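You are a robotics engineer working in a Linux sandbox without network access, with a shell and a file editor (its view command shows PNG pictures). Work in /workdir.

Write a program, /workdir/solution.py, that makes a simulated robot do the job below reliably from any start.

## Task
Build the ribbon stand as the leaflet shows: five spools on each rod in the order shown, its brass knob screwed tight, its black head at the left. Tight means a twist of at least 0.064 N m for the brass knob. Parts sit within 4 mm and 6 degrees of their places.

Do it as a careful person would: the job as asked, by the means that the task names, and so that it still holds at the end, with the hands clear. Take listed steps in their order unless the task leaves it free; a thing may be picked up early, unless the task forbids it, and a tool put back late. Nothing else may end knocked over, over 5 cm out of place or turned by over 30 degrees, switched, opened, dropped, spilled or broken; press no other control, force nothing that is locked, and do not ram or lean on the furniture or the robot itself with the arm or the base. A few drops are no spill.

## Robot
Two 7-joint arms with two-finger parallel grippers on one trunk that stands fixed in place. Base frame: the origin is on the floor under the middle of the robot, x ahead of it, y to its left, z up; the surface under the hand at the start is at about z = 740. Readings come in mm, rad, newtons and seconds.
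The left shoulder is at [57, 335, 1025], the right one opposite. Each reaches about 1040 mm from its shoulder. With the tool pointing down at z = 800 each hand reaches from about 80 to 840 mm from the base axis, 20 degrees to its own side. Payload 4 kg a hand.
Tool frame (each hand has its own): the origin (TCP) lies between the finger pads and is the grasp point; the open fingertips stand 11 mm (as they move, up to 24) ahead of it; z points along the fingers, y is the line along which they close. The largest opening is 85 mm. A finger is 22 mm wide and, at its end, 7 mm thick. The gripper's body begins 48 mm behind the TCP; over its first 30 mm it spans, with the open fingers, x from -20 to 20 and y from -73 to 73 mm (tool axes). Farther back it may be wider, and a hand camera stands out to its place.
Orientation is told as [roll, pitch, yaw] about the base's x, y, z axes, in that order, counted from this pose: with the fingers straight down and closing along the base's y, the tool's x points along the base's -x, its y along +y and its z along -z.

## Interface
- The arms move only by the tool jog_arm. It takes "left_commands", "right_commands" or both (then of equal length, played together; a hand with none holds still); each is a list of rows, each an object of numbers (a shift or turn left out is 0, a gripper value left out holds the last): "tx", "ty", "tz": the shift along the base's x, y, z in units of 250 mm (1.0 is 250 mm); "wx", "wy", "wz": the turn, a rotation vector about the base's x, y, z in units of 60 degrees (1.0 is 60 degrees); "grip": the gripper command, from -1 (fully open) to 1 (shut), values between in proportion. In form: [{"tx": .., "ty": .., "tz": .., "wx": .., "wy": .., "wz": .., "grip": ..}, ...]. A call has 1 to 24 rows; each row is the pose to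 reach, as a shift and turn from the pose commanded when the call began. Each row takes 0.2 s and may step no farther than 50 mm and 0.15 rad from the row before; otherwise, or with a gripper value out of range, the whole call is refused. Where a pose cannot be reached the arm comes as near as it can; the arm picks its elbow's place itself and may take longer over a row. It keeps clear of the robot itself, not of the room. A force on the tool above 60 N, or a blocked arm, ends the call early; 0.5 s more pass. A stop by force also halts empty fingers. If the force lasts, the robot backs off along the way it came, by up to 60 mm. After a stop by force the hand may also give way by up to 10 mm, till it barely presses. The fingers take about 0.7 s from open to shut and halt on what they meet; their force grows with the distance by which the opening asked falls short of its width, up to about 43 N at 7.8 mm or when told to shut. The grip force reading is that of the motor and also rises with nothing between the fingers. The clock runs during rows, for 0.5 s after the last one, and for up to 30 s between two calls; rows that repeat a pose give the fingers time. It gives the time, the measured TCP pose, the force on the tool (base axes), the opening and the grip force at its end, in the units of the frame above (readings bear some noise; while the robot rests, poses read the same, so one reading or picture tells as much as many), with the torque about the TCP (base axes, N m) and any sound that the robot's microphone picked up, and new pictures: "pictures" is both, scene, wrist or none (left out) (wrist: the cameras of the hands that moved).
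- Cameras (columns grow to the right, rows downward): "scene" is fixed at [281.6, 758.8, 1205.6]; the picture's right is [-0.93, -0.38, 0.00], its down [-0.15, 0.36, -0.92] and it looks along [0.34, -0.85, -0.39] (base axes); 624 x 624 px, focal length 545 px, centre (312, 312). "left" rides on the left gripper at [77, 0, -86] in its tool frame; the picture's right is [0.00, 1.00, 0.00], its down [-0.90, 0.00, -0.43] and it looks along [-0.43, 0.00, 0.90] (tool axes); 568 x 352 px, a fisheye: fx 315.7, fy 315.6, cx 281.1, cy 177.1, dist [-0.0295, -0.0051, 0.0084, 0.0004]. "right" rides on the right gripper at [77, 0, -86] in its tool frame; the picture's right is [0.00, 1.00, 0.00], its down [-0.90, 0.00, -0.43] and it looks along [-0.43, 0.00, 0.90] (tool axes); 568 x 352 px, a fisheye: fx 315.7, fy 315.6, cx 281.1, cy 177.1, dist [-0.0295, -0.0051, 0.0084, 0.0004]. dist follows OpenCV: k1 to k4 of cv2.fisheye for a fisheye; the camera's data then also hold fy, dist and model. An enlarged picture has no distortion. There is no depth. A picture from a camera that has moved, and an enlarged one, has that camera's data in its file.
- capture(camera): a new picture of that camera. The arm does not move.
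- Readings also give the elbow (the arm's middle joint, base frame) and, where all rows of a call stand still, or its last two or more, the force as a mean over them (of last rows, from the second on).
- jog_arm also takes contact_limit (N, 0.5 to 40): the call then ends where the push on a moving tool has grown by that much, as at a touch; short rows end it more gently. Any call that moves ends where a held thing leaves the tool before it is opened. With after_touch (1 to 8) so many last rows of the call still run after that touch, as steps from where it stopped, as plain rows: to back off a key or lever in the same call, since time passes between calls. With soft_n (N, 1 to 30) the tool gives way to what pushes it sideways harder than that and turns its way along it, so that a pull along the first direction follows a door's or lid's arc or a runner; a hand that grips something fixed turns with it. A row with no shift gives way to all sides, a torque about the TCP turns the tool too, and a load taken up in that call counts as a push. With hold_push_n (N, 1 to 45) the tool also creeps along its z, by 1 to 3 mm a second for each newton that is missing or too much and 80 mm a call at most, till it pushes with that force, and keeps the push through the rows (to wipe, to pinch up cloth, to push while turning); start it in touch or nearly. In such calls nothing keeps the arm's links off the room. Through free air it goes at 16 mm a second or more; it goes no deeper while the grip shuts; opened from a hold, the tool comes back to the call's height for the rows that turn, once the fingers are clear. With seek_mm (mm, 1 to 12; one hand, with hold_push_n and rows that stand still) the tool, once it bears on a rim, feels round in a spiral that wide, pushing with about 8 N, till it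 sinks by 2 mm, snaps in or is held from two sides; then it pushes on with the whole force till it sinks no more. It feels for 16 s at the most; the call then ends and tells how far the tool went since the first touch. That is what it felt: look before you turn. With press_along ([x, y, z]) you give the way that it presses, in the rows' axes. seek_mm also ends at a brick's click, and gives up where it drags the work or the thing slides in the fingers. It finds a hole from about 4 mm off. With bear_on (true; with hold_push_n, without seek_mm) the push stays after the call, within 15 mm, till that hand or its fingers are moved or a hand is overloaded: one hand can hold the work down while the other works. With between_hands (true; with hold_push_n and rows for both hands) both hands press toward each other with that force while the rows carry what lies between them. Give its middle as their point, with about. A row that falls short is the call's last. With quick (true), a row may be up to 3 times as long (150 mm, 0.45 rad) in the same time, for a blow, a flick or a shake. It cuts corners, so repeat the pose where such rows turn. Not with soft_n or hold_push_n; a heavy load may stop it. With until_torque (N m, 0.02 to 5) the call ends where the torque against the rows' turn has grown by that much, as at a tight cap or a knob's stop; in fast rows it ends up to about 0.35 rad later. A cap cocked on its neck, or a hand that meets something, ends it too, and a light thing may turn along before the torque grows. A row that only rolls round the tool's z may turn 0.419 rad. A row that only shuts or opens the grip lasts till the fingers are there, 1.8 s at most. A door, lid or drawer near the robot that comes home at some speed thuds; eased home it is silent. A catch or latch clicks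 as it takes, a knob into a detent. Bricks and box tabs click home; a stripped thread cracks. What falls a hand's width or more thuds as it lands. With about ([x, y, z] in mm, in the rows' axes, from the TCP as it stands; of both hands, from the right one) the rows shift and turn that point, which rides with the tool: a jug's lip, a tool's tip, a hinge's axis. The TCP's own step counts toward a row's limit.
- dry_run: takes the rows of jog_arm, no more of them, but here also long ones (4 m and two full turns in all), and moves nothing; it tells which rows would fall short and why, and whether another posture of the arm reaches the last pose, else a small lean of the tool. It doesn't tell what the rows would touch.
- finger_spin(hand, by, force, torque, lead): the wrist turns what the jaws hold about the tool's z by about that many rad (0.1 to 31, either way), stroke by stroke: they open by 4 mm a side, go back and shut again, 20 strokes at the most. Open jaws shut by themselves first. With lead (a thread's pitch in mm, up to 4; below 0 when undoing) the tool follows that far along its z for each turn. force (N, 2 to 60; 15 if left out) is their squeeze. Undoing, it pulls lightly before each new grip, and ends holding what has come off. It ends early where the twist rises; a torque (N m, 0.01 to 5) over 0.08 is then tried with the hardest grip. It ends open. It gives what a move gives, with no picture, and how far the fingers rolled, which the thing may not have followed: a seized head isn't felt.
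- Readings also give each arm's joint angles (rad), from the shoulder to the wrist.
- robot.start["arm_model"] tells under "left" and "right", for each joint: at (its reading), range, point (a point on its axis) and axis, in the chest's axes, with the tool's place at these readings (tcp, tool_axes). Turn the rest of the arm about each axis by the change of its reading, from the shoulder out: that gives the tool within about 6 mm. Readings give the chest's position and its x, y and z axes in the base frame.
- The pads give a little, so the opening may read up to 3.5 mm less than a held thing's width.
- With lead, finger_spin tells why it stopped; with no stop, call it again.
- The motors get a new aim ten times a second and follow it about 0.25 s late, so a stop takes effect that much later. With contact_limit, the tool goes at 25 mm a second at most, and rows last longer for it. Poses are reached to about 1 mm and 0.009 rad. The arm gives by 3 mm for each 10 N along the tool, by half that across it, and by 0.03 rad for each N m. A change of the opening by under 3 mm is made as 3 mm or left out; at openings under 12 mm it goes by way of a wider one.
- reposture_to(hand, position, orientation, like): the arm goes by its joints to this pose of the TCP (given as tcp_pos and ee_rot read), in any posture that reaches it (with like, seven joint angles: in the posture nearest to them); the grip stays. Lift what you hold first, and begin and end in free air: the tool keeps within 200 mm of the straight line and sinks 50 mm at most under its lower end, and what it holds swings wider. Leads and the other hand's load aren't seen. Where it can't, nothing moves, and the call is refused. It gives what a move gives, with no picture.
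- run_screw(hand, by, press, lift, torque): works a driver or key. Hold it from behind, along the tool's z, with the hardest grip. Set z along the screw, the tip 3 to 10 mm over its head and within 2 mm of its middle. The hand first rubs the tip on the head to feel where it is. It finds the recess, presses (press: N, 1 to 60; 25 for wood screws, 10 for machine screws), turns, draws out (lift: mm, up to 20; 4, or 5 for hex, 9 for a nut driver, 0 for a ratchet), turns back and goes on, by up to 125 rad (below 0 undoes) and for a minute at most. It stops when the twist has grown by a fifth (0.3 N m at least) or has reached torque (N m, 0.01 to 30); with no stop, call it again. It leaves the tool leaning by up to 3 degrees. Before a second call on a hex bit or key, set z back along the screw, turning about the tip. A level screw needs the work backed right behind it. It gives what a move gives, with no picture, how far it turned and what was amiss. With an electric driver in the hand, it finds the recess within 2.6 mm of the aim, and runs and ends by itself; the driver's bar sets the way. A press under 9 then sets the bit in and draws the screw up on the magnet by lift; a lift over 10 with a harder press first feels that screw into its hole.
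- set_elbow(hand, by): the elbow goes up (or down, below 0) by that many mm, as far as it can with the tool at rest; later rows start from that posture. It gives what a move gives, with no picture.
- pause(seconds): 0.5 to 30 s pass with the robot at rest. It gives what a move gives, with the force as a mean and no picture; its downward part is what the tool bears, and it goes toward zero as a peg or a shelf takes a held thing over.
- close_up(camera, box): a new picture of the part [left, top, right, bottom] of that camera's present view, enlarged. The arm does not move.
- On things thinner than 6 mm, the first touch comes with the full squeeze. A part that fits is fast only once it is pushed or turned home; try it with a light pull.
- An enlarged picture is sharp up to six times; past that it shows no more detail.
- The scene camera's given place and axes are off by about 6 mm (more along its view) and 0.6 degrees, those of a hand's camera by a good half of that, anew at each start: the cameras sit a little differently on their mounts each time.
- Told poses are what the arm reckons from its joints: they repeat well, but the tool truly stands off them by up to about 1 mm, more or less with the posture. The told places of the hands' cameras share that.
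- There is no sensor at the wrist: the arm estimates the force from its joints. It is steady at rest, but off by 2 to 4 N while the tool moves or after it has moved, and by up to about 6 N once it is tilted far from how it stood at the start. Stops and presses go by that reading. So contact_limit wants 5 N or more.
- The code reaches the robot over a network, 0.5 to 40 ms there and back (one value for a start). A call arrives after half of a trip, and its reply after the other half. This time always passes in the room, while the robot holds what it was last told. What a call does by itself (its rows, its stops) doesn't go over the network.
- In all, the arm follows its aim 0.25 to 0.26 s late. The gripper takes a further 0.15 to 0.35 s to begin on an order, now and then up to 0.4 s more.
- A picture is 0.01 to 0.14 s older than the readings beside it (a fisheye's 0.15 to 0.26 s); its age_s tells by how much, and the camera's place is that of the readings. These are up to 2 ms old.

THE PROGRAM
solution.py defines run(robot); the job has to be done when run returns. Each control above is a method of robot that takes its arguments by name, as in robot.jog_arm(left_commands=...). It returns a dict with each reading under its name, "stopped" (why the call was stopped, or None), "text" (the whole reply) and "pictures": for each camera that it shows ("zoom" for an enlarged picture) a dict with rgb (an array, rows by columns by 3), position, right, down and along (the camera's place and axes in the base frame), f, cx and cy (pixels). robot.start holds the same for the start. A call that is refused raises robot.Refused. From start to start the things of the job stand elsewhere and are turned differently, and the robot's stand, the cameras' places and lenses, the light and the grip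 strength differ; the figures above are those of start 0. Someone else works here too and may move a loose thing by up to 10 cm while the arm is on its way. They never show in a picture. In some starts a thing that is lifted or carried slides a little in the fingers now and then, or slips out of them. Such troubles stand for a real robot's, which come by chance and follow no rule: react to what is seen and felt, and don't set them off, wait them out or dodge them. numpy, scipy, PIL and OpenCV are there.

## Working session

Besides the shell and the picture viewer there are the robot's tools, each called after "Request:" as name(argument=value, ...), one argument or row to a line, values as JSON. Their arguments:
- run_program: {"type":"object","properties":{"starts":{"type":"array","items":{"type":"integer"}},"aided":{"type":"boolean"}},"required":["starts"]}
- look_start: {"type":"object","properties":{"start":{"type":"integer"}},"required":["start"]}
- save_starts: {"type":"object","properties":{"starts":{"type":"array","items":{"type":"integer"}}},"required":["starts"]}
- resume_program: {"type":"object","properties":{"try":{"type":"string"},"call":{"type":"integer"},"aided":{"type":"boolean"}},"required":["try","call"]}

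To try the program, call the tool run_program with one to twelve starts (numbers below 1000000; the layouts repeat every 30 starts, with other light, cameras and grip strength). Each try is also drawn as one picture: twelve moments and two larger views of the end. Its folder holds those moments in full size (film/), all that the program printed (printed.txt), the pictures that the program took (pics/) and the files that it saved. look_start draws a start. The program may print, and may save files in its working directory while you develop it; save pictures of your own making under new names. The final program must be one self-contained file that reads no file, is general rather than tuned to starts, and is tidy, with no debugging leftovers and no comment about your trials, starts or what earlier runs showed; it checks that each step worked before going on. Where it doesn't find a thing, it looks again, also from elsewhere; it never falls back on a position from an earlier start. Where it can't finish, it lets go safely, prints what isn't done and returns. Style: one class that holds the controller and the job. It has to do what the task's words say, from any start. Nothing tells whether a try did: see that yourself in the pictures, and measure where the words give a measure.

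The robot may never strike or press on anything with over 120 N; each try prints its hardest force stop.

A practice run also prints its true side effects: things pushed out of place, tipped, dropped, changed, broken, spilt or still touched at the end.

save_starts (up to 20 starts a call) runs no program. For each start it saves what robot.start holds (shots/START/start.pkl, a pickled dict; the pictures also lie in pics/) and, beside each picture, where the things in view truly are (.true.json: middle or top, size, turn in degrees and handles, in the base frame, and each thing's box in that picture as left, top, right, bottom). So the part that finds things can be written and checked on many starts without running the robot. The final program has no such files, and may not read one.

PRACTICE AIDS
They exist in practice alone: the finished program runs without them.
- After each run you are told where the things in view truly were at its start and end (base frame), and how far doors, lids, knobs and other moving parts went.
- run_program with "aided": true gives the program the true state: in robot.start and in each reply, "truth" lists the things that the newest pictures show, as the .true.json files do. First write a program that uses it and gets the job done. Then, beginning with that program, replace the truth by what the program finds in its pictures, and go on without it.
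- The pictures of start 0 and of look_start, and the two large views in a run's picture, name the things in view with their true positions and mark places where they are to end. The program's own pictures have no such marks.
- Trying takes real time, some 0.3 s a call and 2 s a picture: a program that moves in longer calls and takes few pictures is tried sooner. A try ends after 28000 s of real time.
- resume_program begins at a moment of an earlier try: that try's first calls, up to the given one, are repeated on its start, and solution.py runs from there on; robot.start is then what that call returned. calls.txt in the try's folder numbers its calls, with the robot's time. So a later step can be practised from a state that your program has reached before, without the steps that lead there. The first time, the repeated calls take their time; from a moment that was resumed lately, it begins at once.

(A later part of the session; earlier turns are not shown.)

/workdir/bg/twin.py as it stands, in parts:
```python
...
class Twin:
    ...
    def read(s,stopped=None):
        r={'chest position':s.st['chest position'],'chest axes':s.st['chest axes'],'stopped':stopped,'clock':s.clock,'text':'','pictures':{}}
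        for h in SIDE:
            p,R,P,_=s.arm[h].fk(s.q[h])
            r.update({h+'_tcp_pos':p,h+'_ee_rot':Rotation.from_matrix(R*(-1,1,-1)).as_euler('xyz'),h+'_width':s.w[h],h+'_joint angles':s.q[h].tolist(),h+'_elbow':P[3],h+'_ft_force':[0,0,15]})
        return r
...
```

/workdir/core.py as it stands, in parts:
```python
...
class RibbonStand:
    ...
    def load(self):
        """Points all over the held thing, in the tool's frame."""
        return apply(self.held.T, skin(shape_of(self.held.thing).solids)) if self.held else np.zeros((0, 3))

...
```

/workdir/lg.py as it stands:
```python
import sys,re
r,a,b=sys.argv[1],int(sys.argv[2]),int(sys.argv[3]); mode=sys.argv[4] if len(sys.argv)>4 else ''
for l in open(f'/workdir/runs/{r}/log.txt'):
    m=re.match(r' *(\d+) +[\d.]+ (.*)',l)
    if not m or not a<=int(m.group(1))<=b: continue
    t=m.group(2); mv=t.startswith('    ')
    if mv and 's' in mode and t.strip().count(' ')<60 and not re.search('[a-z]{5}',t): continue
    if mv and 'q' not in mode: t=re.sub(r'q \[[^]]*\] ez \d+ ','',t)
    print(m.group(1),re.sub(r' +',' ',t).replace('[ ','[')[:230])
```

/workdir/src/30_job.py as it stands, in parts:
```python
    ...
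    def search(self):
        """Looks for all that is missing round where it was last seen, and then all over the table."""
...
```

```bash
cd /workdir && python3 lg.py 029_start42 108 126 | cut -c1-170; echo; python3 lg.py 029_start42 244 262 | cut -c1-170; echo;  python3 lg.py 029_start42 311 332 | cut -c1-170
```

```text
108  r n9 err [0.7 -0.7 -0.4] [-1 -3 5] p [604 -213 806] F [0.8, 0.1, -0.7] Tz -0.3 w 72.0 
108  confirm v29 green +0 share0 0.89 max 0.89 [0. -2. 0.] TRUTH [1.8 -1.3 0. ] yaw 100.0 50.0 tilt 0.0 0
109  r n6 err [-0.9 0.5 -0.2] [-1 -3 -4] p [596 -178 765] F [0.1, 0.6, -0.5] Tz -0.41 w 72.0 
110  r n1 err [0.3 -0.1 -0.3] [6 6 0] p [596 -178 764] F [1.2, 0.5, -0.7] Tz -0.22 w 52.8 
111  r n4 err [0.2 -0.8 0.7] [0 0 0] p [596 -179 810] F [0.7, -0.4, -1.0] Tz -0.27 w 52.8 
112  r n12 err [-0.2 0.8 0. ] [-6 1 4] p [456 114 935] F [0.5, -0.7, -1.0] Tz -0.18 w 52.8 
113  r n4 err [-0. -0.5 -0.3] [2 -6 -4] p [456 112 928] F [0.8, -0.5, 0.1] Tz -0.33 w 52.8 
113  refit v30 green 1.6 share0 0.95 max 0.95 [1.6 0. -0.4] [0 1 0] TRUTH [1. -0.4 1.1] yaw 109.8 60.0 tilt 0.4 0
113  confirm v30 front rod +3 share0 0.64 max 0.66 [0.7 -0.3 0. ] TRUTH [2.2 0.4 0. ] yaw 0.0 99.0 tilt 0.0 0
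113 > lower . 62.0
114  r n3 err [0.7 0.2 0.3] [1 2 -1] p [432 182 928] F [-0.2, 0.2, -0.6] Tz -0.31 w 52.8 
115  r n1 err [-1. -0.5 -0.7] [2 5 0] p [431 182 920] F [-0.1, 0.5, -1.4] Tz -0.16 w 52.8 
116  r n13 err [0.7 0.8 48.5] [1 -7 1] p [432 183 908] F [0.0, 0.4, 0.4] Tz -0.37 w 52.8 stopped in row 6 (right hand): the force on the tool changed by as much as was as
116 < lower 48.5
117  r n3 err [0.1 0. 0. ] [0 0 0] p [432 183 908] F [-0.2, 0.4, 0.0] Tz -0.37 w 52.8 
117  refit v31 green 0.2 share0 0.94 max 0.94 [0.1 -0.1 0.2] [0 0 0] TRUTH [0.9 -0.6 1.3] yaw 110.0 60.0 tilt 0.4 0
118  r n2 err [-0.2 0.1 0.3] [0 0 0] p [432 183 932] F [-0.1, 1.1, -1.1] Tz -0.51 w 52.8 
118 SETBACK the green spool doesn't go down the rod
118 > mount_on front rod green . .
119  r n7 err [-0.5 -0.2 -0.4] [-3 3 2] p [457 111 927] F [0.6, -0.9, -1.4] Tz -0.15 w 52.8 
119  refit v32 green 0.2 share0 0.93 max 0.93 [-0. 0.2 -0.1] [0 0 0] TRUTH [1.5 -0.4 1.7] yaw 110.1 60.0 tilt 0.2 0
119  confirm v32 front rod +3 share0 0.68 max 0.69 [-0.3 -0. 0. ] TRUTH [1.9 0.4 0. ] yaw 0.0 99.0 tilt 0.0 0
119 > lower . 62.0
120  r n4 err [0.5 -0.7 -0.1] [2 -1 2] p [432 181 927] F [-0.4, -1.5, -0.6] Tz -0.53 w 52.8 
121  r n1 err [0.2 0.1 -0.5] [2 -1 -5] p [432 182 921] F [0.2, -1.1, -0.4] Tz -0.22 w 52.8 
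122  r n13 err [-0.4 0.3 0.1] [-3 4 1] p [431 182 859] F [-0.2, -0.4, 0.5] Tz -0.3 w 52.8 
122 < lower 0.1
123  r n1 err [0. 0. 0.2] [0 0 0] p [431 182 860] F [-0.2, -0.4, 0.8] Tz -0.31 w 72.0 
124  r n5 err [-0.1 0.3 0.1] [0 0 0] p [444 148 900] F [0.9, 0.1, -0.6] Tz -0.49 w 72.0 
124  confirm v33 green +0 share0 0.89 max 0.89 [-0.1 0.2 0. ] TRUTH [1.8 -0.4 0. ] yaw 0.0 61.0 tilt 0.0 0
124 > mount_on front rod teal . .
124 > take teal right cost 1.88 tilt 42
125  r n12 err [-0.6 -0.2 0.5] [-4 -2 3] p [454 20 940] F [1.0, -0.5, -0.2] Tz -0.04 w 72.0 
126  r n12 err [0.4 -0.1 -0.8] [5 -2 -3] p [470 -152 937] F [-0.6, -2.1, -0.1] Tz -0.11 w 72.0 

244  r n12 err [0.5 -0.5 0. ] [6 6 0] p [467 -128 883] F [0.6, -1.0, 0.4] Tz -0.09 w 52.5 
245  r n12 err [-0.3 0.3 -0.1] [-1 -6 -6] p [424 37 884] F [-0.3, 0.1, 0.7] Tz -0.28 w 52.5 
246  r n12 err [0.3 -0.2 0. ] [-2 3 -2] p [428 170 885] F [0.1, -0.4, -0.3] Tz -0.37 w 52.5 
247  r p [428 170 885] F [0.3, 0.7, 0.5] Tz -0.26 w 52.5 right hand out of reach, approached as far as the arm can: row 1
248  r n5 err [-0.3 0.4 -0.1] [1 -7 -5] p [427 171 929] F [0.1, 0.2, 0.2] Tz -0.33 w 52.5 
248  refit v56 black 1.9 share0 0.98 max 0.98 [1.7 0.3 -0.8] [0 2 0] TRUTH [1.4 -1. 1.7] yaw 99.7 -34.0 tilt 0.4 0
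248  confirm v56 rear rod +0 share0 0.75 max 0.75 [1.1 8.3 0. ] TRUTH [1.5 -3. 0. ] yaw 0.0 -161.0 tilt 0.0 0
248 > lower . 128.0
249  r n4 err [0.4 0.1 -1.2] [0 2 3] p [416 252 928] F [0.0, 0.5, 0.7] Tz -0.17 w 52.5 
250  r n1 err [-0.4 -0.4 1.3] [2 1 3] p [415 252 922] F [-0.6, -0.2, -0.8] Tz -0.48 w 52.5 
251  r n24 err [0.8 0.9 105.1] [10 -2 -5] p [416 253 908] F [0.1, 1.3, 0.1] Tz -0.15 w 52.5 stopped in row 6 (right hand): the force on the tool changed by as much as was
251 < lower 115.0
252  r n3 err [-0.8 -0.4 -0.1] [-6 6 0] p [415 252 908] F [0.5, 1.6, -1.3] Tz -0.35 w 52.5 
252  refit v57 black 0.2 share0 0.94 max 0.94 [0. -0.1 -0.1] [0 1 0] TRUTH [1.4 -0.6 2. ] yaw 99.7 -34.0 tilt 0.4 0
253  r n2 err [-0.2 -0.5 -0.1] [-9 -4 1] p [415 252 931] F [0.1, 0.7, -1.2] Tz -0.41 w 52.5 
253 SETBACK the black spool doesn't go down the rod
253 > mount_on rear rod black . .
254  r n7 err [0.6 0.2 -0.5] [1 2 2] p [429 178 926] F [-0.8, 0.5, -0.3] Tz -0.64 w 52.5 
254  refit v58 black 0.5 share0 0.94 max 0.94 [-0.1 0.4 0.1] [0 1 0] TRUTH [1.5 -0.7 1.3] yaw 100.1 -34.0 tilt 0.1 0
254  confirm v58 rear rod +0 share0 0.88 max 0.88 [-0.6 3.6 0. ] TRUTH [0.9 0.5 0. ] yaw 0.0 -161.0 tilt 0.0 0
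254 > lower . 128.0
255  r n4 err [-0.1 1. 0.2] [2 2 3] p [414 257 927] F [1.4, 0.7, 0.0] Tz -0.24 w 52.5 
256  r n1 err [-0.1 -1. 0.1] [4 3 0] p [414 255 921] F [0.5, 1.2, -0.2] Tz -0.08 w 52.5 
257  r n24 err [-0.2 0.3 -0. ] [-4 -4 1] p [414 256 803] F [-0.2, 0.5, 0.4] Tz 0.08 w 52.5 
258  r n2 err [0.6 -0.6 0.1] [2 1 -8] p [415 255 793] F [0.9, 0.5, 0.0] Tz 0.04 w 52.5 
258 < lower 0.1
259  r n1 err [-0.6 0.8 0. ] [0 0 0] p [414 256 793] F [1.9, 1.0, -0.1] Tz 0.02 w 72.3 
260  r n5 err [-0.2 -0.5 -0.1] [0 0 0] p [420 219 834] F [-0.4, 0.6, -0.7] Tz -0.63 w 72.3 
260  confirm v59 black +0 share0 0.86 max 0.86 [-0.3 -0.3 0. ] TRUTH [1.6 -0.8 0. ] yaw 0.0 -35.0 tilt 0.0 0
260 > mount_on rear rod blue . .
260 > take blue right cost 1.96 tilt 42
261  r n12 err [0.6 1.1 0.2] [3 2 2] p [428 -121 940] F [-0.6, -0.6, -0.2] Tz -0.46 w 72.3 
262  r n9 err [0.1 -0.5 -0.4] [0 -5 0] p [428 -143 806] F [-0.8, -0.1, 0.9] Tz -0.35 w 72.3 
262  confirm v60 blue +0 share0 0.89 max 0.89 [-0.1 -1.2 0. ] TRUTH [1.6 -0.8 0. ] yaw 130.0 -87.0 tilt 0.0 0

311  r n12 err [0.5 -0.1 0.4] [-1 1 -4] p [581 20 940] F [0.3, 0.4, 0.3] Tz -0.3 w 72.8 
312  r n12 err [0.2 0.6 0.7] [1 1 -3] p [714 -238 941] F [0.5, -0.4, -0.1] Tz -0.03 w 72.8 
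313  r p [713 -238 940] F [1.4, 0.3, 0.6] Tz 0.01 w 72.8 right hand out of reach, approached as far as the arm can: row 1
314  r n10 err [0.4 0.4 -0.1] [0 -1 2] p [727 -272 806] F [-0.9, 0.3, 1.4] Tz 0.04 w 72.8 
314  confirm v69 white +0 share0 0.90 max 0.90 [-1.5 1.1 0. ] TRUTH [0.3 0.9 0. ] yaw -60.0 84.0 tilt 0.0 0
315  r n6 err [-0.3 -0.8 -0.7] [0 1 1] p [743 -304 764] F [-0.5, 0.1, 1.1] Tz 0.17 w 72.8 
316  r n1 err [-0.2 1. 1.3] [1 -1 1] p [743 -304 766] F [-1.9, 1.8, 2.3] Tz 0.12 w 0.0 
316  lose white [745. -307. 740.]
317  r n1 err [-0.4 -0.3 -0.7] [-3 1 -2] p [742 -304 765] F [0.8, 1.3, 0.4] Tz -0.01 w 72.8 
318  r n5 err [0.4 -0.5 -0.3] [0 0 0] p [724 -272 805] F [0.0, 0.6, -0.1] Tz 0.22 w 72.8 
318 SETBACK the fingers missed the white
318 > look_at .
319  r n12 err [-0.5 0.6 0.3] [2 2 2] p [625 -337 970] F [0.5, -0.3, 1.0] Tz 0.03 w 85.3 
320  r n12 err [0.8 -0.5 0.3] [-1 5 -3] p [656 -395 970] F [-0.2, 1.2, 0.1] Tz -0.28 w 85.3 
321  r n5 err [-0.6 0.2 0. ] [-3 -8 0] p [680 -420 970] F [1.1, 1.5, 0.4] Tz -0.21 w 85.3 
322  r n12 err [1.2 -0.1 -0.4] [7 -3 -2] p [567 -322 969] F [-0.2, -1.5, 0.8] Tz -0.08 w 85.3 
323  r n13 err [-0.4 0.1 0.1] [3 4 -5] p [661 -207 970] F [0.0, 0.5, 2.0] Tz -0.06 w 85.3 
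324  r n13 err [-0.4 -0.1 0.3] [2 -4 2] p [725 -307 970] F [0.5, 0.4, 0.8] Tz -0.27 w 85.3 
324 detect [('white', [687, -377, 740], 1.0)]
324 > mount_on rear rod white . .
324 > take white right cost 1.55 tilt 42
325  r n12 err [0. 0.4 -0.2] [4 3 0] p [680 -334 970] F [-0.8, -1.0, 1.4] Tz 0.19 w 72.3 
326  r n12 err [0.2 -0.6 -0.4] [-4 3 -6] p [680 -338 806] F [-0.6, -1.4, 0.7] Tz 0.2 w 72.3 
326  confirm v74 white +0 share0 0.90 max 0.90 [-0.1 0.7 0. ] TRUTH [0.5 0.4 0. ] yaw -80.0 78.0 tilt 0.0 0
327  r n6 err [-0.4 0.2 0. ] [1 -4 2] p [685 -372 765] F [-0.5, 0.9, 0.3] Tz 0.35 w 72.3 
328  r n1 err [0.3 0. -0.2] [0 0 0] p [686 -372 765] F [-0.5, 1.0, 0.4] Tz 0.33 w 53.6 
329  r n4 err [-0.6 -0.1 0.2] [0 0 0] p [685 -372 810] F [-0.4, -0.4, 1.1] Tz -0.01 w 53.6 
330  r n12 err [0.6 0.2 0.6] [1 -2 4] p [629 -168 935] F [1.3, 0.3, 1.0] Tz 0.17 w 53.6 
331  r n12 err [-0.7 0.3 0.1] [2 -1 -4] p [488 73 935] F [0.0, 0.4, 0.7] Tz -0.35 w 53.6 
332  r p [488 73 934] F [0.5, -0.2, -0.1] Tz -0.14 w 53.6 right hand out of reach, approached as far as the arm can: row 1
```

```bash
cd /workdir && python3 lg.py 029_start42 24 62 s | cut -c1-170; echo; python3 lg.py 029_start47 24 66 s| cut -c1-170; echo;  python3 lg.py 029_start45 20 45 s | cut -c1-170
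```

```text
24  confirm v12 panel +0 share0 0.78 max 0.78 [-0.7 0.4 0. ] TRUTH [0.3 0.6 1.5] yaw -156.9 -157.0 tilt 0.0 0
24 > mount_on base panel . .
24 > take panel left cost 0.01 tilt 10
26  confirm v13 panel +0 share0 0.96 max 0.96 [-1.5 -0.3 0. ] TRUTH [-0.4 -0.6 0.5] yaw -80.9 -81.0 tilt 0.0 0
31  refit v14 panel 0.9 share0 0.89 max 0.90 [-0.6 -0.2 -0.6] [0 5 0] TRUTH [0.5 0.3 0.5] yaw -156.7 -157.0 tilt 0.5 1
31  confirm v14 base +1 share0 0.81 max 0.81 [-0.1 -0.2 0. ] TRUTH [1.3 -0.4 0. ] yaw -156.8 -157.0 tilt 0.0 0
31 > insert .
31 > lower . 21
34  l n5 err [0.5 -0.8 14.7] [3 1 3] p [516 -35 863] F [0.2, 2.4, -0.5] Tz -0.01 w 8.8 stopped in row 4 (left hand): the force on the tool changed by as much as was asked
34 < lower 14.8
35  refit v15 panel 0.6 share0 0.88 max 0.88 [0.4 -0.5 0.1] [0 3 0] TRUTH [0.9 -0.8 0.3] yaw -156.6 -157.0 tilt 0.0 1
36 SETBACK the panel's tabs don't go into their slots
36 > mount_on base panel . .
37  refit v16 panel 0.3 share0 0.94 max 0.94 [-0. 0.1 -0.2] [0 2 0] TRUTH [0.7 0. 0.6] yaw -156.6 -157.0 tilt 0.1 1
37  confirm v16 base +1 share0 0.85 max 0.85 [0.1 0.2 0. ] TRUTH [1.4 -0.2 0. ] yaw -156.8 -157.0 tilt 0.0 0
37 > square_up .
37 > lower . 30
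40  l n7 err [-0.6 -0.1 11.2] [-1 -2 2] p [533 -26 865] F [-0.5, 0.7, -0.9] Tz 0.09 w 8.8 stopped in row 7 (left hand): the force on the tool changed by as much as was as
40 < lower 11.2
45  refit v17 panel 2.8 share0 0.44 max 0.90 [-2.2 -1.4 -1. ] [0 0 0] TRUTH [0.5 0.9 0.6] yaw -156.8 -157.0 tilt 0.0 1
46  refit v18 panel 0.3 share0 0.95 max 0.95 [0.2 0.2 -0.2] [0 4 0] TRUTH [0.1 -0. 0.4] yaw -156.8 -157.0 tilt 0.2 1
46  confirm v18 base +1 share0 0.83 max 0.83 [-0. 0.1 0. ] TRUTH [1.4 -0.1 0. ] yaw -156.8 -157.0 tilt 0.0 0
46 > insert .
46 > lower . 21
49 < lower 0.8
51  confirm v19 panel +0 share0 0.95 max 0.95 [-0.3 0.2 0. ] TRUTH [0.5 0.8 1.5] yaw -157.1 -157.0 tilt 0.0 0
51 > choose_rod front rod . ('red', 'orange', 'yellow', 'green', 'teal')
51 > mount_on front rod red . .
51 > take red right cost 1.18 tilt 42
54  r p [450 -570 1021] F [-0.6, -1.3, 0.3] Tz -0.14 w 85.3 right hand out of reach, approached as far as the arm can: row 1
57  confirm v20 red +0 share0 0.89 max 0.89 [-1. -1.1 0. ] TRUTH [0.6 -1.2 0. ] yaw 90.0 -90.0 tilt 0.0 0
62  refit v21 red 1.4 share0 0.96 max 0.96 [0.8 0.2 -1.1] [0 1 0] TRUTH [1.3 -0.3 1.7] yaw 119.9 -60.0 tilt 0.5 0
62  confirm v21 front rod +0 share0 0.84 max 0.84 [-0.3 -0.5 0. ] TRUTH [1.7 0.5 0. ] yaw 0.0 99.0 tilt 0.0 0
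62 > lower . 128.0

28  r p [566 -46 918] F [0.8, 0.1, -2.1] Tz 0.32 w 8.9 right hand out of reach, approached as far as the arm can: row 1
29  refit v12 panel 0.8 share0 0.98 max 0.98 [-0.8 0.1 -0.3] [0 0 0] TRUTH [-0.1 -1.3 -1.2] yaw 15.7 16.0 tilt 0.2 0
29  confirm v12 base +1 share0 0.87 max 0.87 [0.9 -0.9 0. ] TRUTH [1.1 -1.7 0. ] yaw 16.1 16.0 tilt 0.0 0
29 > insert .
29 > lower . 21
32  r n5 err [0.1 0.3 14.6] [-5 -9 1] p [566 -46 863] F [0.7, 0.0, -0.8] Tz 0.24 w 8.9 stopped in row 5 (right hand): the force on the tool changed by as much as was aske
32 < lower 14.7
33  refit v13 panel 0.2 share0 0.86 max 0.88 [-0.1 0.1 0.1] [0 -1 0] TRUTH [0.3 -1.9 -0.6] yaw 16.2 16.0 tilt 0.7 0
34 SETBACK the panel's tabs don't go into their slots
34 > mount_on base panel . .
35  refit v14 panel 0.3 share0 0.95 max 0.95 [0.1 -0.2 0.2] [0 1 0] TRUTH [0.2 -1.9 -0.9] yaw 15.7 16.0 tilt 0.1 0
35  confirm v14 base +1 share0 0.86 max 0.86 [0.2 0.1 0. ] TRUTH [1.3 -1.5 0. ] yaw 16.1 16.0 tilt 0.0 0
35 > square_up .
35 > lower . 30
38  r n7 err [0.6 0.4 9. ] [1 3 2] p [548 -51 864] F [1.5, -0.6, -0.5] Tz 0.48 w 8.9 stopped in row 7 (right hand): the force on the tool changed by as much as was asked;
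38 < lower 9.0
43  refit v15 panel 0.8 share0 0.95 max 0.95 [-0.5 -0.6 0.2] [0 -1 0] TRUTH [-0.2 -1.5 -0.2] yaw 16.2 16.0 tilt 0.1 0
43  confirm v15 base +1 share0 0.92 max 0.92 [0.3 0.1 0. ] TRUTH [1.7 -1.4 0. ] yaw 16.1 16.0 tilt 0.0 0
43 > insert .
43 > lower . 21
46  r n5 err [-0.3 0.3 14.3] [-2 1 2] p [567 -46 864] F [1.1, -0.5, -0.6] Tz 0.3 w 8.9 stopped in row 4 (right hand): the force on the tool changed by as much as was aske
46 < lower 14.4
47  refit v16 panel 0.7 share0 0.89 max 0.91 [0.4 0.3 0.5] [0 -3 0] TRUTH [0.1 -1. -0.8] yaw 16.1 16.0 tilt 0.3 1
48 SETBACK the panel's tabs don't go into their slots
48 > mount_on base panel . .
49  refit v17 panel 0.1 share0 0.94 max 0.94 [-0.1 -0.1 0. ] [0 -2 0] TRUTH [-0. -1.4 -1.4] yaw 16.1 16.0 tilt 0.2 0
49  confirm v17 base +1 share0 0.94 max 0.94 [-0.8 -0.2 0. ] TRUTH [0.9 -1.6 0. ] yaw 16.0 16.0 tilt 0.0 0
49 > insert .
49 > lower . 21
52 < lower 0.4
54  confirm v18 panel +0 share0 0.77 max 0.77 [-0.2 0.3 0. ] TRUTH [0.1 -0.8 1.5] yaw 15.8 16.0 tilt 0.0 0
54 > choose_rod front rod . ('red', 'orange', 'yellow', 'green', 'teal')
54 > mount_on front rod red . .
54 > take red right cost 0.90 tilt 42
56  confirm v19 red +0 share0 0.90 max 0.90 [-1.5 0.2 0. ] TRUTH [-0.3 -1.7 0. ] yaw 70.0 -107.0 tilt 0.0 0
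62  r p [456 87 960] F [1.3, 0.4, -0.8] Tz 0.19 w 54.0 right hand out of reach, approached as far as the arm can: row 1
63  refit v20 red 1.1 share0 0.98 max 0.98 [0.9 -0.3 -0.5] [0 1 0] TRUTH [0.1 -0.4 1.1] yaw -0.1 -177.0 tilt 0.2 0
63  confirm v20 front rod +0 share0 0.88 max 0.88 [-0.1 0.5 0. ] TRUTH [0.5 -0.3 0. ] yaw 0.0 -172.0 tilt 0.0 0
63 > lower . 128.0

20  confirm v11 panel +0 share0 0.88 max 0.88 [-0. -0.5 0. ] TRUTH [-0.7 -0.2 0.5] yaw -102.7 -103.0 tilt 0.0 0
24  r p [755 45 898] F [-1.0, 0.0, -1.3] Tz 0.09 w 8.8 right hand out of reach, approached as far as the arm can: row 1
26  refit v12 panel 0.4 share0 0.91 max 0.91 [-0.4 -0. 0.2] [0 0 0] TRUTH [-0.4 -0.6 -0.1] yaw 1.0 1.0 tilt 0.1 0
26  confirm v12 base +1 share0 0.89 max 0.89 [0.1 -0.8 0. ] TRUTH [0.1 -0.3 0. ] yaw 0.7 1.0 tilt 0.0 0
26 > insert .
26 > lower . 21
29  r n5 err [0.5 -0.6 14.9] [-7 4 5] p [599 -79 864] F [1.0, -0.8, -1.0] Tz 0.02 w 8.8 stopped in row 4 (right hand): the force on the tool changed by as much as was ask
29 < lower 15.0
30  refit v13 panel 1.2 share0 0.97 max 0.97 [0.8 -0.1 0.9] [0 -4 0] TRUTH [-0.6 0.9 -1.4] yaw 1.1 1.0 tilt 0.6 2
31 SETBACK the panel's tabs don't go into their slots
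31 > mount_on base panel . .
32  r p [599 -79 895] F [-0.1, 0.3, -0.4] Tz -0.09 w 8.8 right hand out of reach, approached as far as the arm can: row 1
33  refit v14 panel 0.3 share0 0.99 max 0.99 [-0.1 0.3 0.1] [0 -2 0] TRUTH [0.4 1.2 -1.4] yaw 0.5 0.0 tilt 0.3 1
33  confirm v14 base +1 share0 0.89 max 0.89 [0.6 0.7 0. ] TRUTH [0.7 0.3 0. ] yaw 1.0 1.0 tilt 0.0 0
33 > square_up .
33 > lower . 30
36  r n7 err [0.9 0.3 9.8] [-4 -4 0] p [580 -79 866] F [0.4, -1.5, 0.4] Tz 0.03 w 8.8 stopped in row 7 (right hand): the force on the tool changed by as much as was asked
36 < lower 9.8
41  refit v15 panel 3.3 share0 0.65 max 0.98 [-2.3 -0.8 -2.2] [0 0 0] TRUTH [-1.1 -0.6 0.3] yaw 1.1 1.0 tilt 0.0 0
42  refit v16 panel 0.2 share0 0.89 max 0.89 [-0.1 0.2 0.1] [0 0 0] TRUTH [-0.1 -0.4 -0.3] yaw 1.1 1.0 tilt 0.1 0
42  confirm v16 base +1 share0 0.89 max 0.89 [-0.1 -0.2 0. ] TRUTH [0.6 0.1 0. ] yaw 0.9 1.0 tilt 0.0 0
42 > insert .
42 > lower . 21
45 < lower 0.3
```

```bash
cd /workdir && python3 lg.py 029_start42 138 213 | cut -c1-150 | grep -v "^[0-9]* *l n1 \|> wind"
```

```text
138  r n10 err [-0.2 -0.1 0. ] [5 1 3] p [457 112 929] F [0.4, -0.7, 0.4] Tz -0.31 w 54.1 
138  refit v35 teal 1.2 share0 0.96 max 0.96 [1.2 0.1 -0.3] [0 1 0] TRUTH [1.2 -0.4 1.1] yaw 110.2 -9.0 tilt 0.4 0
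138  confirm v35 front rod +4 share0 0.74 max 0.74 [-0.4 -0. 0. ] TRUTH [1.5 0.4 0. ] yaw 0.0 99.0 tilt 0.0 0
138 > lower . 40.0
139  r n3 err [0.3 -0.3 -0.8] [-3 -3 0] p [431 181 929] F [0.6, -0.9, -1.1] Tz -0.3 w 54.1 
140  r n1 err [-0.1 -0.2 0.5] [3 1 -3] p [431 182 923] F [1.0, -0.6, -1.4] Tz -0.29 w 54.1 
141  r n9 err [-0.2 0.1 0.4] [-5 -3 -1] p [431 182 883] F [-0.3, -0.7, -1.6] Tz -0.16 w 54.1 
141 < lower 0.4
142  r n1 err [0.1 0. 0. ] [0 0 0] p [431 182 883] F [-0.3, -0.7, -1.4] Tz -0.16 w 72.0 
143  r n5 err [0.1 0. -0.2] [0 0 0] p [444 148 924] F [-0.3, 0.4, -0.1] Tz -0.48 w 72.0 
143  confirm v36 teal +0 share0 0.90 max 0.90 [0.3 -0.7 0. ] TRUTH [1.8 -0.3 0. ] yaw 0.0 -9.0 tilt 0.0 0
143 > mount_on front rod knob . .
143 > take knob left cost 1.36 tilt 0
144  r n12 err [-0.9 -0.3 -0.1] [5 -3 1] p [470 -210 1020] F [0.9, 0.1, 0.5] Tz -0.26 w 72.0 
145  r n11 err [0.3 0.4 0.1] [2 4 4] p [450 -570 1020] F [0.8, 0.2, 1.3] Tz -0.13 w 72.0 
146  l n12 err [0.1 1.2 0.4] [3 -1 4] p [517 356 842] F [1.0, 0.9, 0.6] Tz -0.03 w 45.5 
147  l n4 err [-0.9 -0.5 0.2] [2 1 -5] p [516 355 812] F [-0.2, -0.4, 0.4] Tz 0.08 w 45.5 
147  confirm v37 knob +0 share0 0.84 max 0.84 [-1.6 -0.7 0. ] TRUTH [35.1 50.5 0. ] yaw 20.0 7.0 tilt 0.0 0
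148  l n5 err [0.4 -0. -0.3] [2 1 4] p [516 354 767] F [0.6, 0.7, 1.3] Tz 0.13 w 45.5 
150  l n4 err [-0.1 0.2 -0.3] [-1 2 0] p [515 355 811] F [0.4, 0.6, -0.4] Tz 0.0 w 27.6 
151  l n12 err [-0.4 -0.1 0.5] [-2 -4 0] p [468 232 962] F [2.7, 1.3, -0.4] Tz 0.11 w 27.6 
152  l n10 err [0.5 0.7 0.1] [4 -1 -6] p [445 150 938] F [0.4, 1.5, -1.4] Tz -0.04 w 27.6 
152  refit v38 knob 1.0 share0 0.72 max 0.82 [0. 0.3 -1. ] [0 0 0] TRUTH [-34.6 -153.9 172.1] yaw 111.8 7.0 tilt 0.2 0
152  confirm v38 front rod +5 share0 0.66 max 0.66 [-0.3 -0.1 0. ] TRUTH [1.3 0.3 0. ] yaw 0.0 99.0 tilt 0.0 0
152 > lower . 14 5
153  l n2 err [-0.2 -0.7 -0.1] [-6 1 2] p [429 186 938] F [0.8, 0.0, 0.7] Tz -0.17 w 27.6 
154  l n2 err [0.2 0.4 -0.3] [8 -1 2] p [429 187 925] F [1.3, 0.6, -1.0] Tz 0.08 w 27.6 
155  l n3 err [-0. 0.3 3.5] [-4 2 1] p [429 187 915] F [1.6, 0.8, 1.2] Tz 0.0 w 27.6 stopped in row 3 (left hand): the force on the tool changed by as
155 < lower 3.5
156  l n22 err [0.1 -1.5 -0.6] [-1 -5 5] p [429 185 914] F [-0.6, -0.9, 7.8] Tz 0.01 w 27.6 
157 < wind 7.8
159  l n5 err [0.4 0.2 -0.5] [2 0 0] p [429 187 960] F [0.0, 1.4, -0.9] Tz 0.03 w 45.2 
159  confirm v39 knob +0 share0 0.89 max 0.89 [-0.6 0.7 0. ] TRUTH [-51.3 -117. 148. ] yaw 0.0 7.0 tilt 0.0 0
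159 > tighten front rod
160  l p [429 187 960] F [-0.9, 0.8, 0.1] Tz -0.08 w 45.2 left hand out of reach, approached as far as the arm can: row 1
161  l n11 err [-0.2 -0.9 0.3] [-3 2 0] p [429 185 961] F [2.2, 1.1, -1.5] Tz 0.18 w 60.1 
161  confirm v40 front rod +6 share0 0.68 max 0.69 [-0.5 1.1 0. ] TRUTH [0.8 0.4 0. ] yaw -120.0 97.0 tilt 0.0 0
162  l n5 err [0.3 0.2 0.2] [-3 2 0] p [429 188 921] F [1.6, -0.1, 1.8] Tz -0.03 w 60.1 
163  l n22 err [-0.2 -0. -0.7] [-2 -6 8] p [429 187 920] F [2.5, 0.3, 3.5] Tz 0.03 w 60.1 
163  confirm v41 front rod +6 share0 0.78 max 0.78 [-1.3 1.4 0. ] TRUTH [-0.5 1.8 0. ] yaw -120.0 97.0 tilt 0.0 0
166  l n22 err [1.9 -1.5 -0.8] [-1 -11 3] p [430 187 921] F [0.5, 1.7, 14.8] Tz -0.03 w 27.3 
167 < wind 14.8
169  l n24 err [0.1 -0.2 -0.1] [-1 -6 0] p [428 189 921] F [0.6, 0.6, 0.6] Tz -0.06 w 60.1 
169  confirm v42 front rod +6 share0 0.82 max 0.82 [0.2 1.2 0. ] TRUTH [0.7 1.1 0. ] yaw -120.0 95.0 tilt 0.0 0
172  l n22 err [1.5 -1.3 -1.1] [-2 -8 6] p [428 189 920] F [-0.5, -0.2, 11.9] Tz 0.13 w 27.6 
173 < wind 11.9
175  l n24 err [-0.2 -0.7 -0.4] [1 -1 -3] p [428 189 921] F [0.3, -0.4, -1.5] Tz 0.07 w 60.1 
175  confirm v43 front rod +6 share0 0.73 max 0.73 [-2.3 3.8 0. ] TRUTH [0.4 1.8 0. ] yaw -120.0 94.0 tilt 0.0 0
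178  l n22 err [1.7 -1.2 -1.7] [1 -6 7] p [427 192 919] F [-0.2, 0.4, 17.9] Tz 0.04 w 27.6 
179 < wind 17.9
181  l n24 err [0.1 0.2 -0.1] [0 3 -3] p [426 194 921] F [1.0, 0.1, 1.8] Tz -0.07 w 60.3 
181  confirm v44 front rod +6 share0 0.73 max 0.73 [-2.3 1.5 0. ] TRUTH [-0.9 1.3 0. ] yaw -120.0 93.0 tilt 0.0 0
184  l n22 err [2. -1.1 -0.5] [-3 -11 0] p [425 194 920] F [0.3, 1.4, 16.6] Tz 0.11 w 28.1 
185 < wind 16.6
187  l n24 err [-0.1 0.3 0.8] [-3 -5 -2] p [423 196 922] F [1.4, 0.8, -0.2] Tz -0.02 w 60.3 
187  confirm v45 front rod +6 share0 0.74 max 0.74 [-1.7 2.9 0. ] TRUTH [0.4 2.2 0. ] yaw -120.0 91.0 tilt 0.0 0
190  l n22 err [1.9 -1.2 -1.3] [-7 -10 0] p [423 197 920] F [-1.1, -1.3, 15.5] Tz -0.03 w 27.6 
191 < wind 15.5
193  l n24 err [-0.5 0.4 -0.7] [0 0 3] p [421 199 920] F [0.4, 2.0, 0.6] Tz 0.16 w 60.3 
193  confirm v46 front rod +6 share0 0.79 max 0.79 [-1.1 1.8 0. ] TRUTH [0.2 2.1 0. ] yaw -120.0 90.0 tilt 0.0 0
196  l n22 err [1.7 -1.1 -0.7] [1 -9 -1] p [422 198 921] F [-2.0, 0.0, 15.7] Tz -0.07 w 27.6 
197 < wind 15.7
199  l n24 err [0.4 -0.2 0.2] [-2 6 3] p [421 200 921] F [0.6, 0.4, 1.2] Tz 0.04 w 60.3 
199  confirm v47 front rod +6 share0 0.22 max 0.79 [-5.2 18.2 0. ] TRUTH [0. 1.3 0. ] yaw -120.0 89.0 tilt 0.0 0
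202  l n22 err [2.4 -1.1 -2.3] [-5 -10 9] p [417 217 919] F [1.2, 1.7, 13.4] Tz 0.15 w 27.3 
203 < wind 13.4
205  l n24 err [0.2 -0.2 -0.4] [-2 -2 -2] p [415 218 921] F [-1.2, 0.4, -0.8] Tz 0.0 w 60.1 
205  confirm v48 front rod +6 share0 0.82 max 0.82 [-1.5 3.4 0. ] TRUTH [0.5 1.6 0. ] yaw -120.0 -94.0 tilt 0.0 0
208  l n22 err [1.8 -0.8 -1.9] [2 -9 5] p [416 221 919] F [-1.5, -1.2, 15.0] Tz 0.18 w 27.6 
209 < wind 15.0
210 > knob_height front rod .
212  l n5 err [-0.4 0.4 0.5] [0 0 0] p [413 222 960] F [-0.2, -0.3, 0.9] Tz -0.02 w 60.1 
212  confirm v49 front rod +6 share0 0.72 max 0.72 [0.7 1.3 0. ] TRUTH [1.3 0.9 0. ] yaw -120.0 -25.0 tilt 0.0 0
213  l n15 err [0.1 -0.9 0. ] [0 0 -2] p [413 221 960] F [0.3, 3.0, 0.5] Tz 0.03 w 60.3 
213  fit v49 edges 268 share 0.95 d [-0.6 -0.1 0.2] [0 0 0] z 144.2
213 < knob_height 144.2
213 > mount_on base front rod . .
213 > take front rod left cost 1.15 tilt 80
```

```bash
cd /workdir && cat > t30.py <<'EOF'
import sys,glob,re,numpy as np
np.set_printoptions(precision=0,suppress=True,linewidth=200)
for r in sys.argv[1:]:
  for d in sorted(glob.glob('runs/%s_*'%r)):
    log=open(d+'/log.txt').read().split('\n'); out=d[5:]
    for rod in ('front rod','rear rod'):
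        v=[np.array(m.group(1).split(),float)[:2] for l in log for m in [re.search(r'confirm v\d+ %s \+6 share0 \S+ max \S+ \[(.*?)\]'%rod,l)] if m and not re.search(r'tilt (8|9)\d',l)]
        if v: out+=' | '+' '.join('%.0f'%np.hypot(*x) for x in v)+' = %.0f'%np.hypot(*np.sum(v,0))
    print(out)
EOF
python3 t30.py 024 025 026 027 029; cat bg/{rod,spool,plain}.txt | cut -c1-330
```

```text
024_start0 | 1 2 4 5 4 4 4 3 4 2 4 3 4 3 4 5 4 4 4 3 = 66
024_start12 | 1 1 0 = 2 | 1 2 1 = 0
024_start16 | 1 2 4 1 4 1 4 2 4 5 4 4 4 2 5 3 4 1 4 6 = 58
024_start7 | 1 1 1 = 2 | 0 2 1 1 0 = 2
025_start10
025_start13
025_start2
025_start4
026_start13 | 1 8 = 9
026_start16 | 1 7 0 = 7
026_start2 | 1 1 = 3 | 1 2 = 1
026_start9
027_start1 | 1 0 0 0 1 2 1 2 1 2 1 = 6 | 2 1 1 0 1 1 1 2 2 2 1 = 13
027_start12 | 1 0 2 0 0 2 2 1 1 1 1 = 7 | 1 0 1 1 2 1 1 1 2 1 0 = 9
027_start13 | 2 0 0 1 1 1 1 1 1 3 1 = 11
027_start16 | 3 1 2 2 1 1 1 1 3 2 1 = 11 | 1 1 1 1 2 2 1 2 1 1 1 0 = 9
027_start18 | 1 1 1 1 1 1 1 0 1 3 0 = 2 | 2 1 1 1 1 1 1 0 3 2 1 = 10
027_start3 | 1 0 1 2 0 1 1 2 3 1 2 = 5 | 3 0 1 1 0 1 1 1 1 2 0 1 2 1 1 2 1 2 0 = 12
027_start7 | 2 1 1 1 2 2 2 2 0 1 1 = 11 | 1 1 1 2 1 2 3 2 1 1 2 = 11
027_start9 | 1 1 2 1 2 0 0 1 1 1 1 = 8 | 1 1 1 0 0 0 0 0 2 1 1 = 3
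029_start31 | 1 0 0 2 1 1 1 0 1 1 2 = 4 | 1 1 1 1 1 1 1 1 2 3 1 = 9
029_start34 | 0 1 1 1 1 1 1 1 4 2 0 = 13 | 7 1 1 2 2 2 1 1 1 2 0 = 17
029_start38 | 1 1 2 2 1 2 1 1 4 3 1 = 16 | 7 2 2 2 2 2 3 1 3 3 2 = 11
029_start41 | 1 0 1 1 0 0 1 1 1 1 1 = 3 | 2 1 1 1 1 1 1 1 4 3 1 = 15
029_start42 | 1 2 1 4 3 3 2 19 4 1 1 = 39 | 2 2 3 3 2 3 2 3 4 1 1 = 22
029_start45 | 0 0 2 1 0 0 2 1 1 0 1 = 7 | 1 1 0 1 1 1 1 1 1 1 1 = 7
029_start47 | 1 0 0 1 1 1 1 1 0 1 0 = 5 | 1 0 1 1 1 1 1 2 2 3 1 = 11
029_start48 | 2 0 1 2 1 1 2 1 2 3 1 = 10 | 2 1 0 1 1 1 1 1 2 3 1 = 11
10/2  bas:l0.1 llrrrrllr DROP(fro0 518,130)  fro:r0.8 rrrrrlr DROP(rea0 377,54)  rea:r0.4  | short 0 elb 26 rep 0 flips 0 q6 41@17 link 103@202 arms 114@211 body 15@387 easel 100@1 clock 822 t15
11/2 llllrrrll DROP(fro0 799,-105)  bas:l0.1  fro:l1.9 rrrrrll DROP(rea0 607,141)  rea:l0.2  | short 0 elb 15 rep 0 flips 0 q6 31@69 link 72@46 arms 163@239 body 11@213 easel 21@62 clock 780 t18
12/2 lrrrrrrll DROP(fro0 393,91)  bas:r0.3  fro:r0.3 rrlrrll DROP(rea0 404,177)  rea:l0.2  | short 0 elb 26 rep 0 flips 0 q6 19@39 link 45@199 arms 156@198 body 4@323 easel 100@1 clock 844 t17
13/2 llrrrrrll DROP(fro0 491,-15)  fro:l0.4 rlrrrll DROP(rea0 825,-157)  bas:l0.2  rea:l1.0  | short 0 elb 11 rep 0 flips 0 q6 13@9 link 65@213 arms 135@54 body 11@382 easel 55@371 clock 765 t14
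14/2 l bas:l0.4 llllllll DROP(fro0 491,122)  fro:l0.4 rrlrrll DROP(rea0 438,361)  rea:l0.5  | short 0 elb 13 rep 0 flips 0 q6 30@232 link 51@352 arms 130@214 body 6@106 easel 65@51 clock 744 t13
15/2 llrrrrrlr DROP(fro0 534,179)  fro:r0.5 rrrrrllr DROP(rea0 555,69)  rea:r0.2  | short 0 elb 16 rep 0 flips 0 q6 39@370 link 19@365 arms 190@372 body 11@46 easel 78@239 clock 764 t27
16/2  bas:l0.2 llrrrrrll DROP(fro0 450,9) l DROP(rod0 372,134)  fro:r0.4  rod:l2.0 rrlrrl rea:r0.6  | short 0 elb 11 rep 0 flips 0 q6 55@320 link 62@399 arms 124@47 body 11@407 easel 66@57 clock 822 t25cat: bg/spool.txt: No such file or directory
cat: bg/plain.txt: No such file or directory
```

```bash
cd /workdir && cat > pv.py <<'EOF'
import sys,pickle,cv2,numpy as np
ims=[]
for a in sys.argv[1:]:
    r,ns=a.split(':')
    for n in ns.split(','):
        d=pickle.load(open('runs/%s/v%03d.pkl'%(r,int(n)),'rb')); im=cv2.imdecode(d['pic']['rgb'],1)[...,::-1].copy()
        cv2.putText(im,'%s v%s c%d'%(r,n,d['call']),(4,16),0,.5,(0,0,255),1); ims.append(im)
if len(ims)%2: ims.append(ims[0]*0)
cv2.imwrite('v/a.png',np.vstack([np.hstack(ims[k:k+2]) for k in range(0,len(ims),2)]))
EOF
python3 pv.py 029_start42:46,47,48,51; python3 lg.py 029_start42 193 199 | cut -c1-250; grep -n -E "^ *(196|197|198|199)\b" runs/029_start42/calls.txt | cut -c1-250
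```

```text
193  l n24 err [-0.5 0.4 -0.7] [0 0 3] p [421 199 920] F [0.4, 2.0, 0.6] Tz 0.16 w 60.3 
193  confirm v46 front rod +6 share0 0.79 max 0.79 [-1.1 1.8 0. ] TRUTH [0.2 2.1 0. ] yaw -120.0 90.0 tilt 0.0 0
194  l n1 err [-0. -0.8 0.6] [-1 1 -2] p [420 199 922] F [0.4, 1.5, 0.7] Tz 0.2 w 60.3 
195  l n1 err [0. 0.1 0.1] [-1 1 1] p [420 199 922] F [0.5, 1.2, 0.8] Tz 0.19 w 27.6 
195 > wind 15
196  l n22 err [1.7 -1.1 -0.7] [1 -9 -1] p [422 198 921] F [-2.0, 0.0, 15.7] Tz -0.07 w 27.6 
197  l n1 err [-1.8 1.3 -8.4] [3 5 0] p [420 200 921] F [-0.6, 0.2, 0.0] Tz 0.03 w 27.6 
197 < wind 15.7
198  l n1 err [0. 0.3 0.2] [3 2 0] p [420 200 921] F [-1.0, 0.7, -0.8] Tz -0.01 w 60.3 
199  l n24 err [0.4 -0.2 0.2] [-2 6 3] p [421 200 921] F [0.6, 0.4, 1.2] Tz 0.04 w 60.3 
199  confirm v47 front rod +6 share0 0.22 max 0.79 [-5.2 18.2 0. ] TRUTH [0. 1.3 0. ] yaw -120.0 89.0 tilt 0.0 0
196:196 445.5 s jog_arm
197:197 446.2 s jog_arm
198:198 447.5 s jog_arm
199:199 453.4 s jog_arm
```

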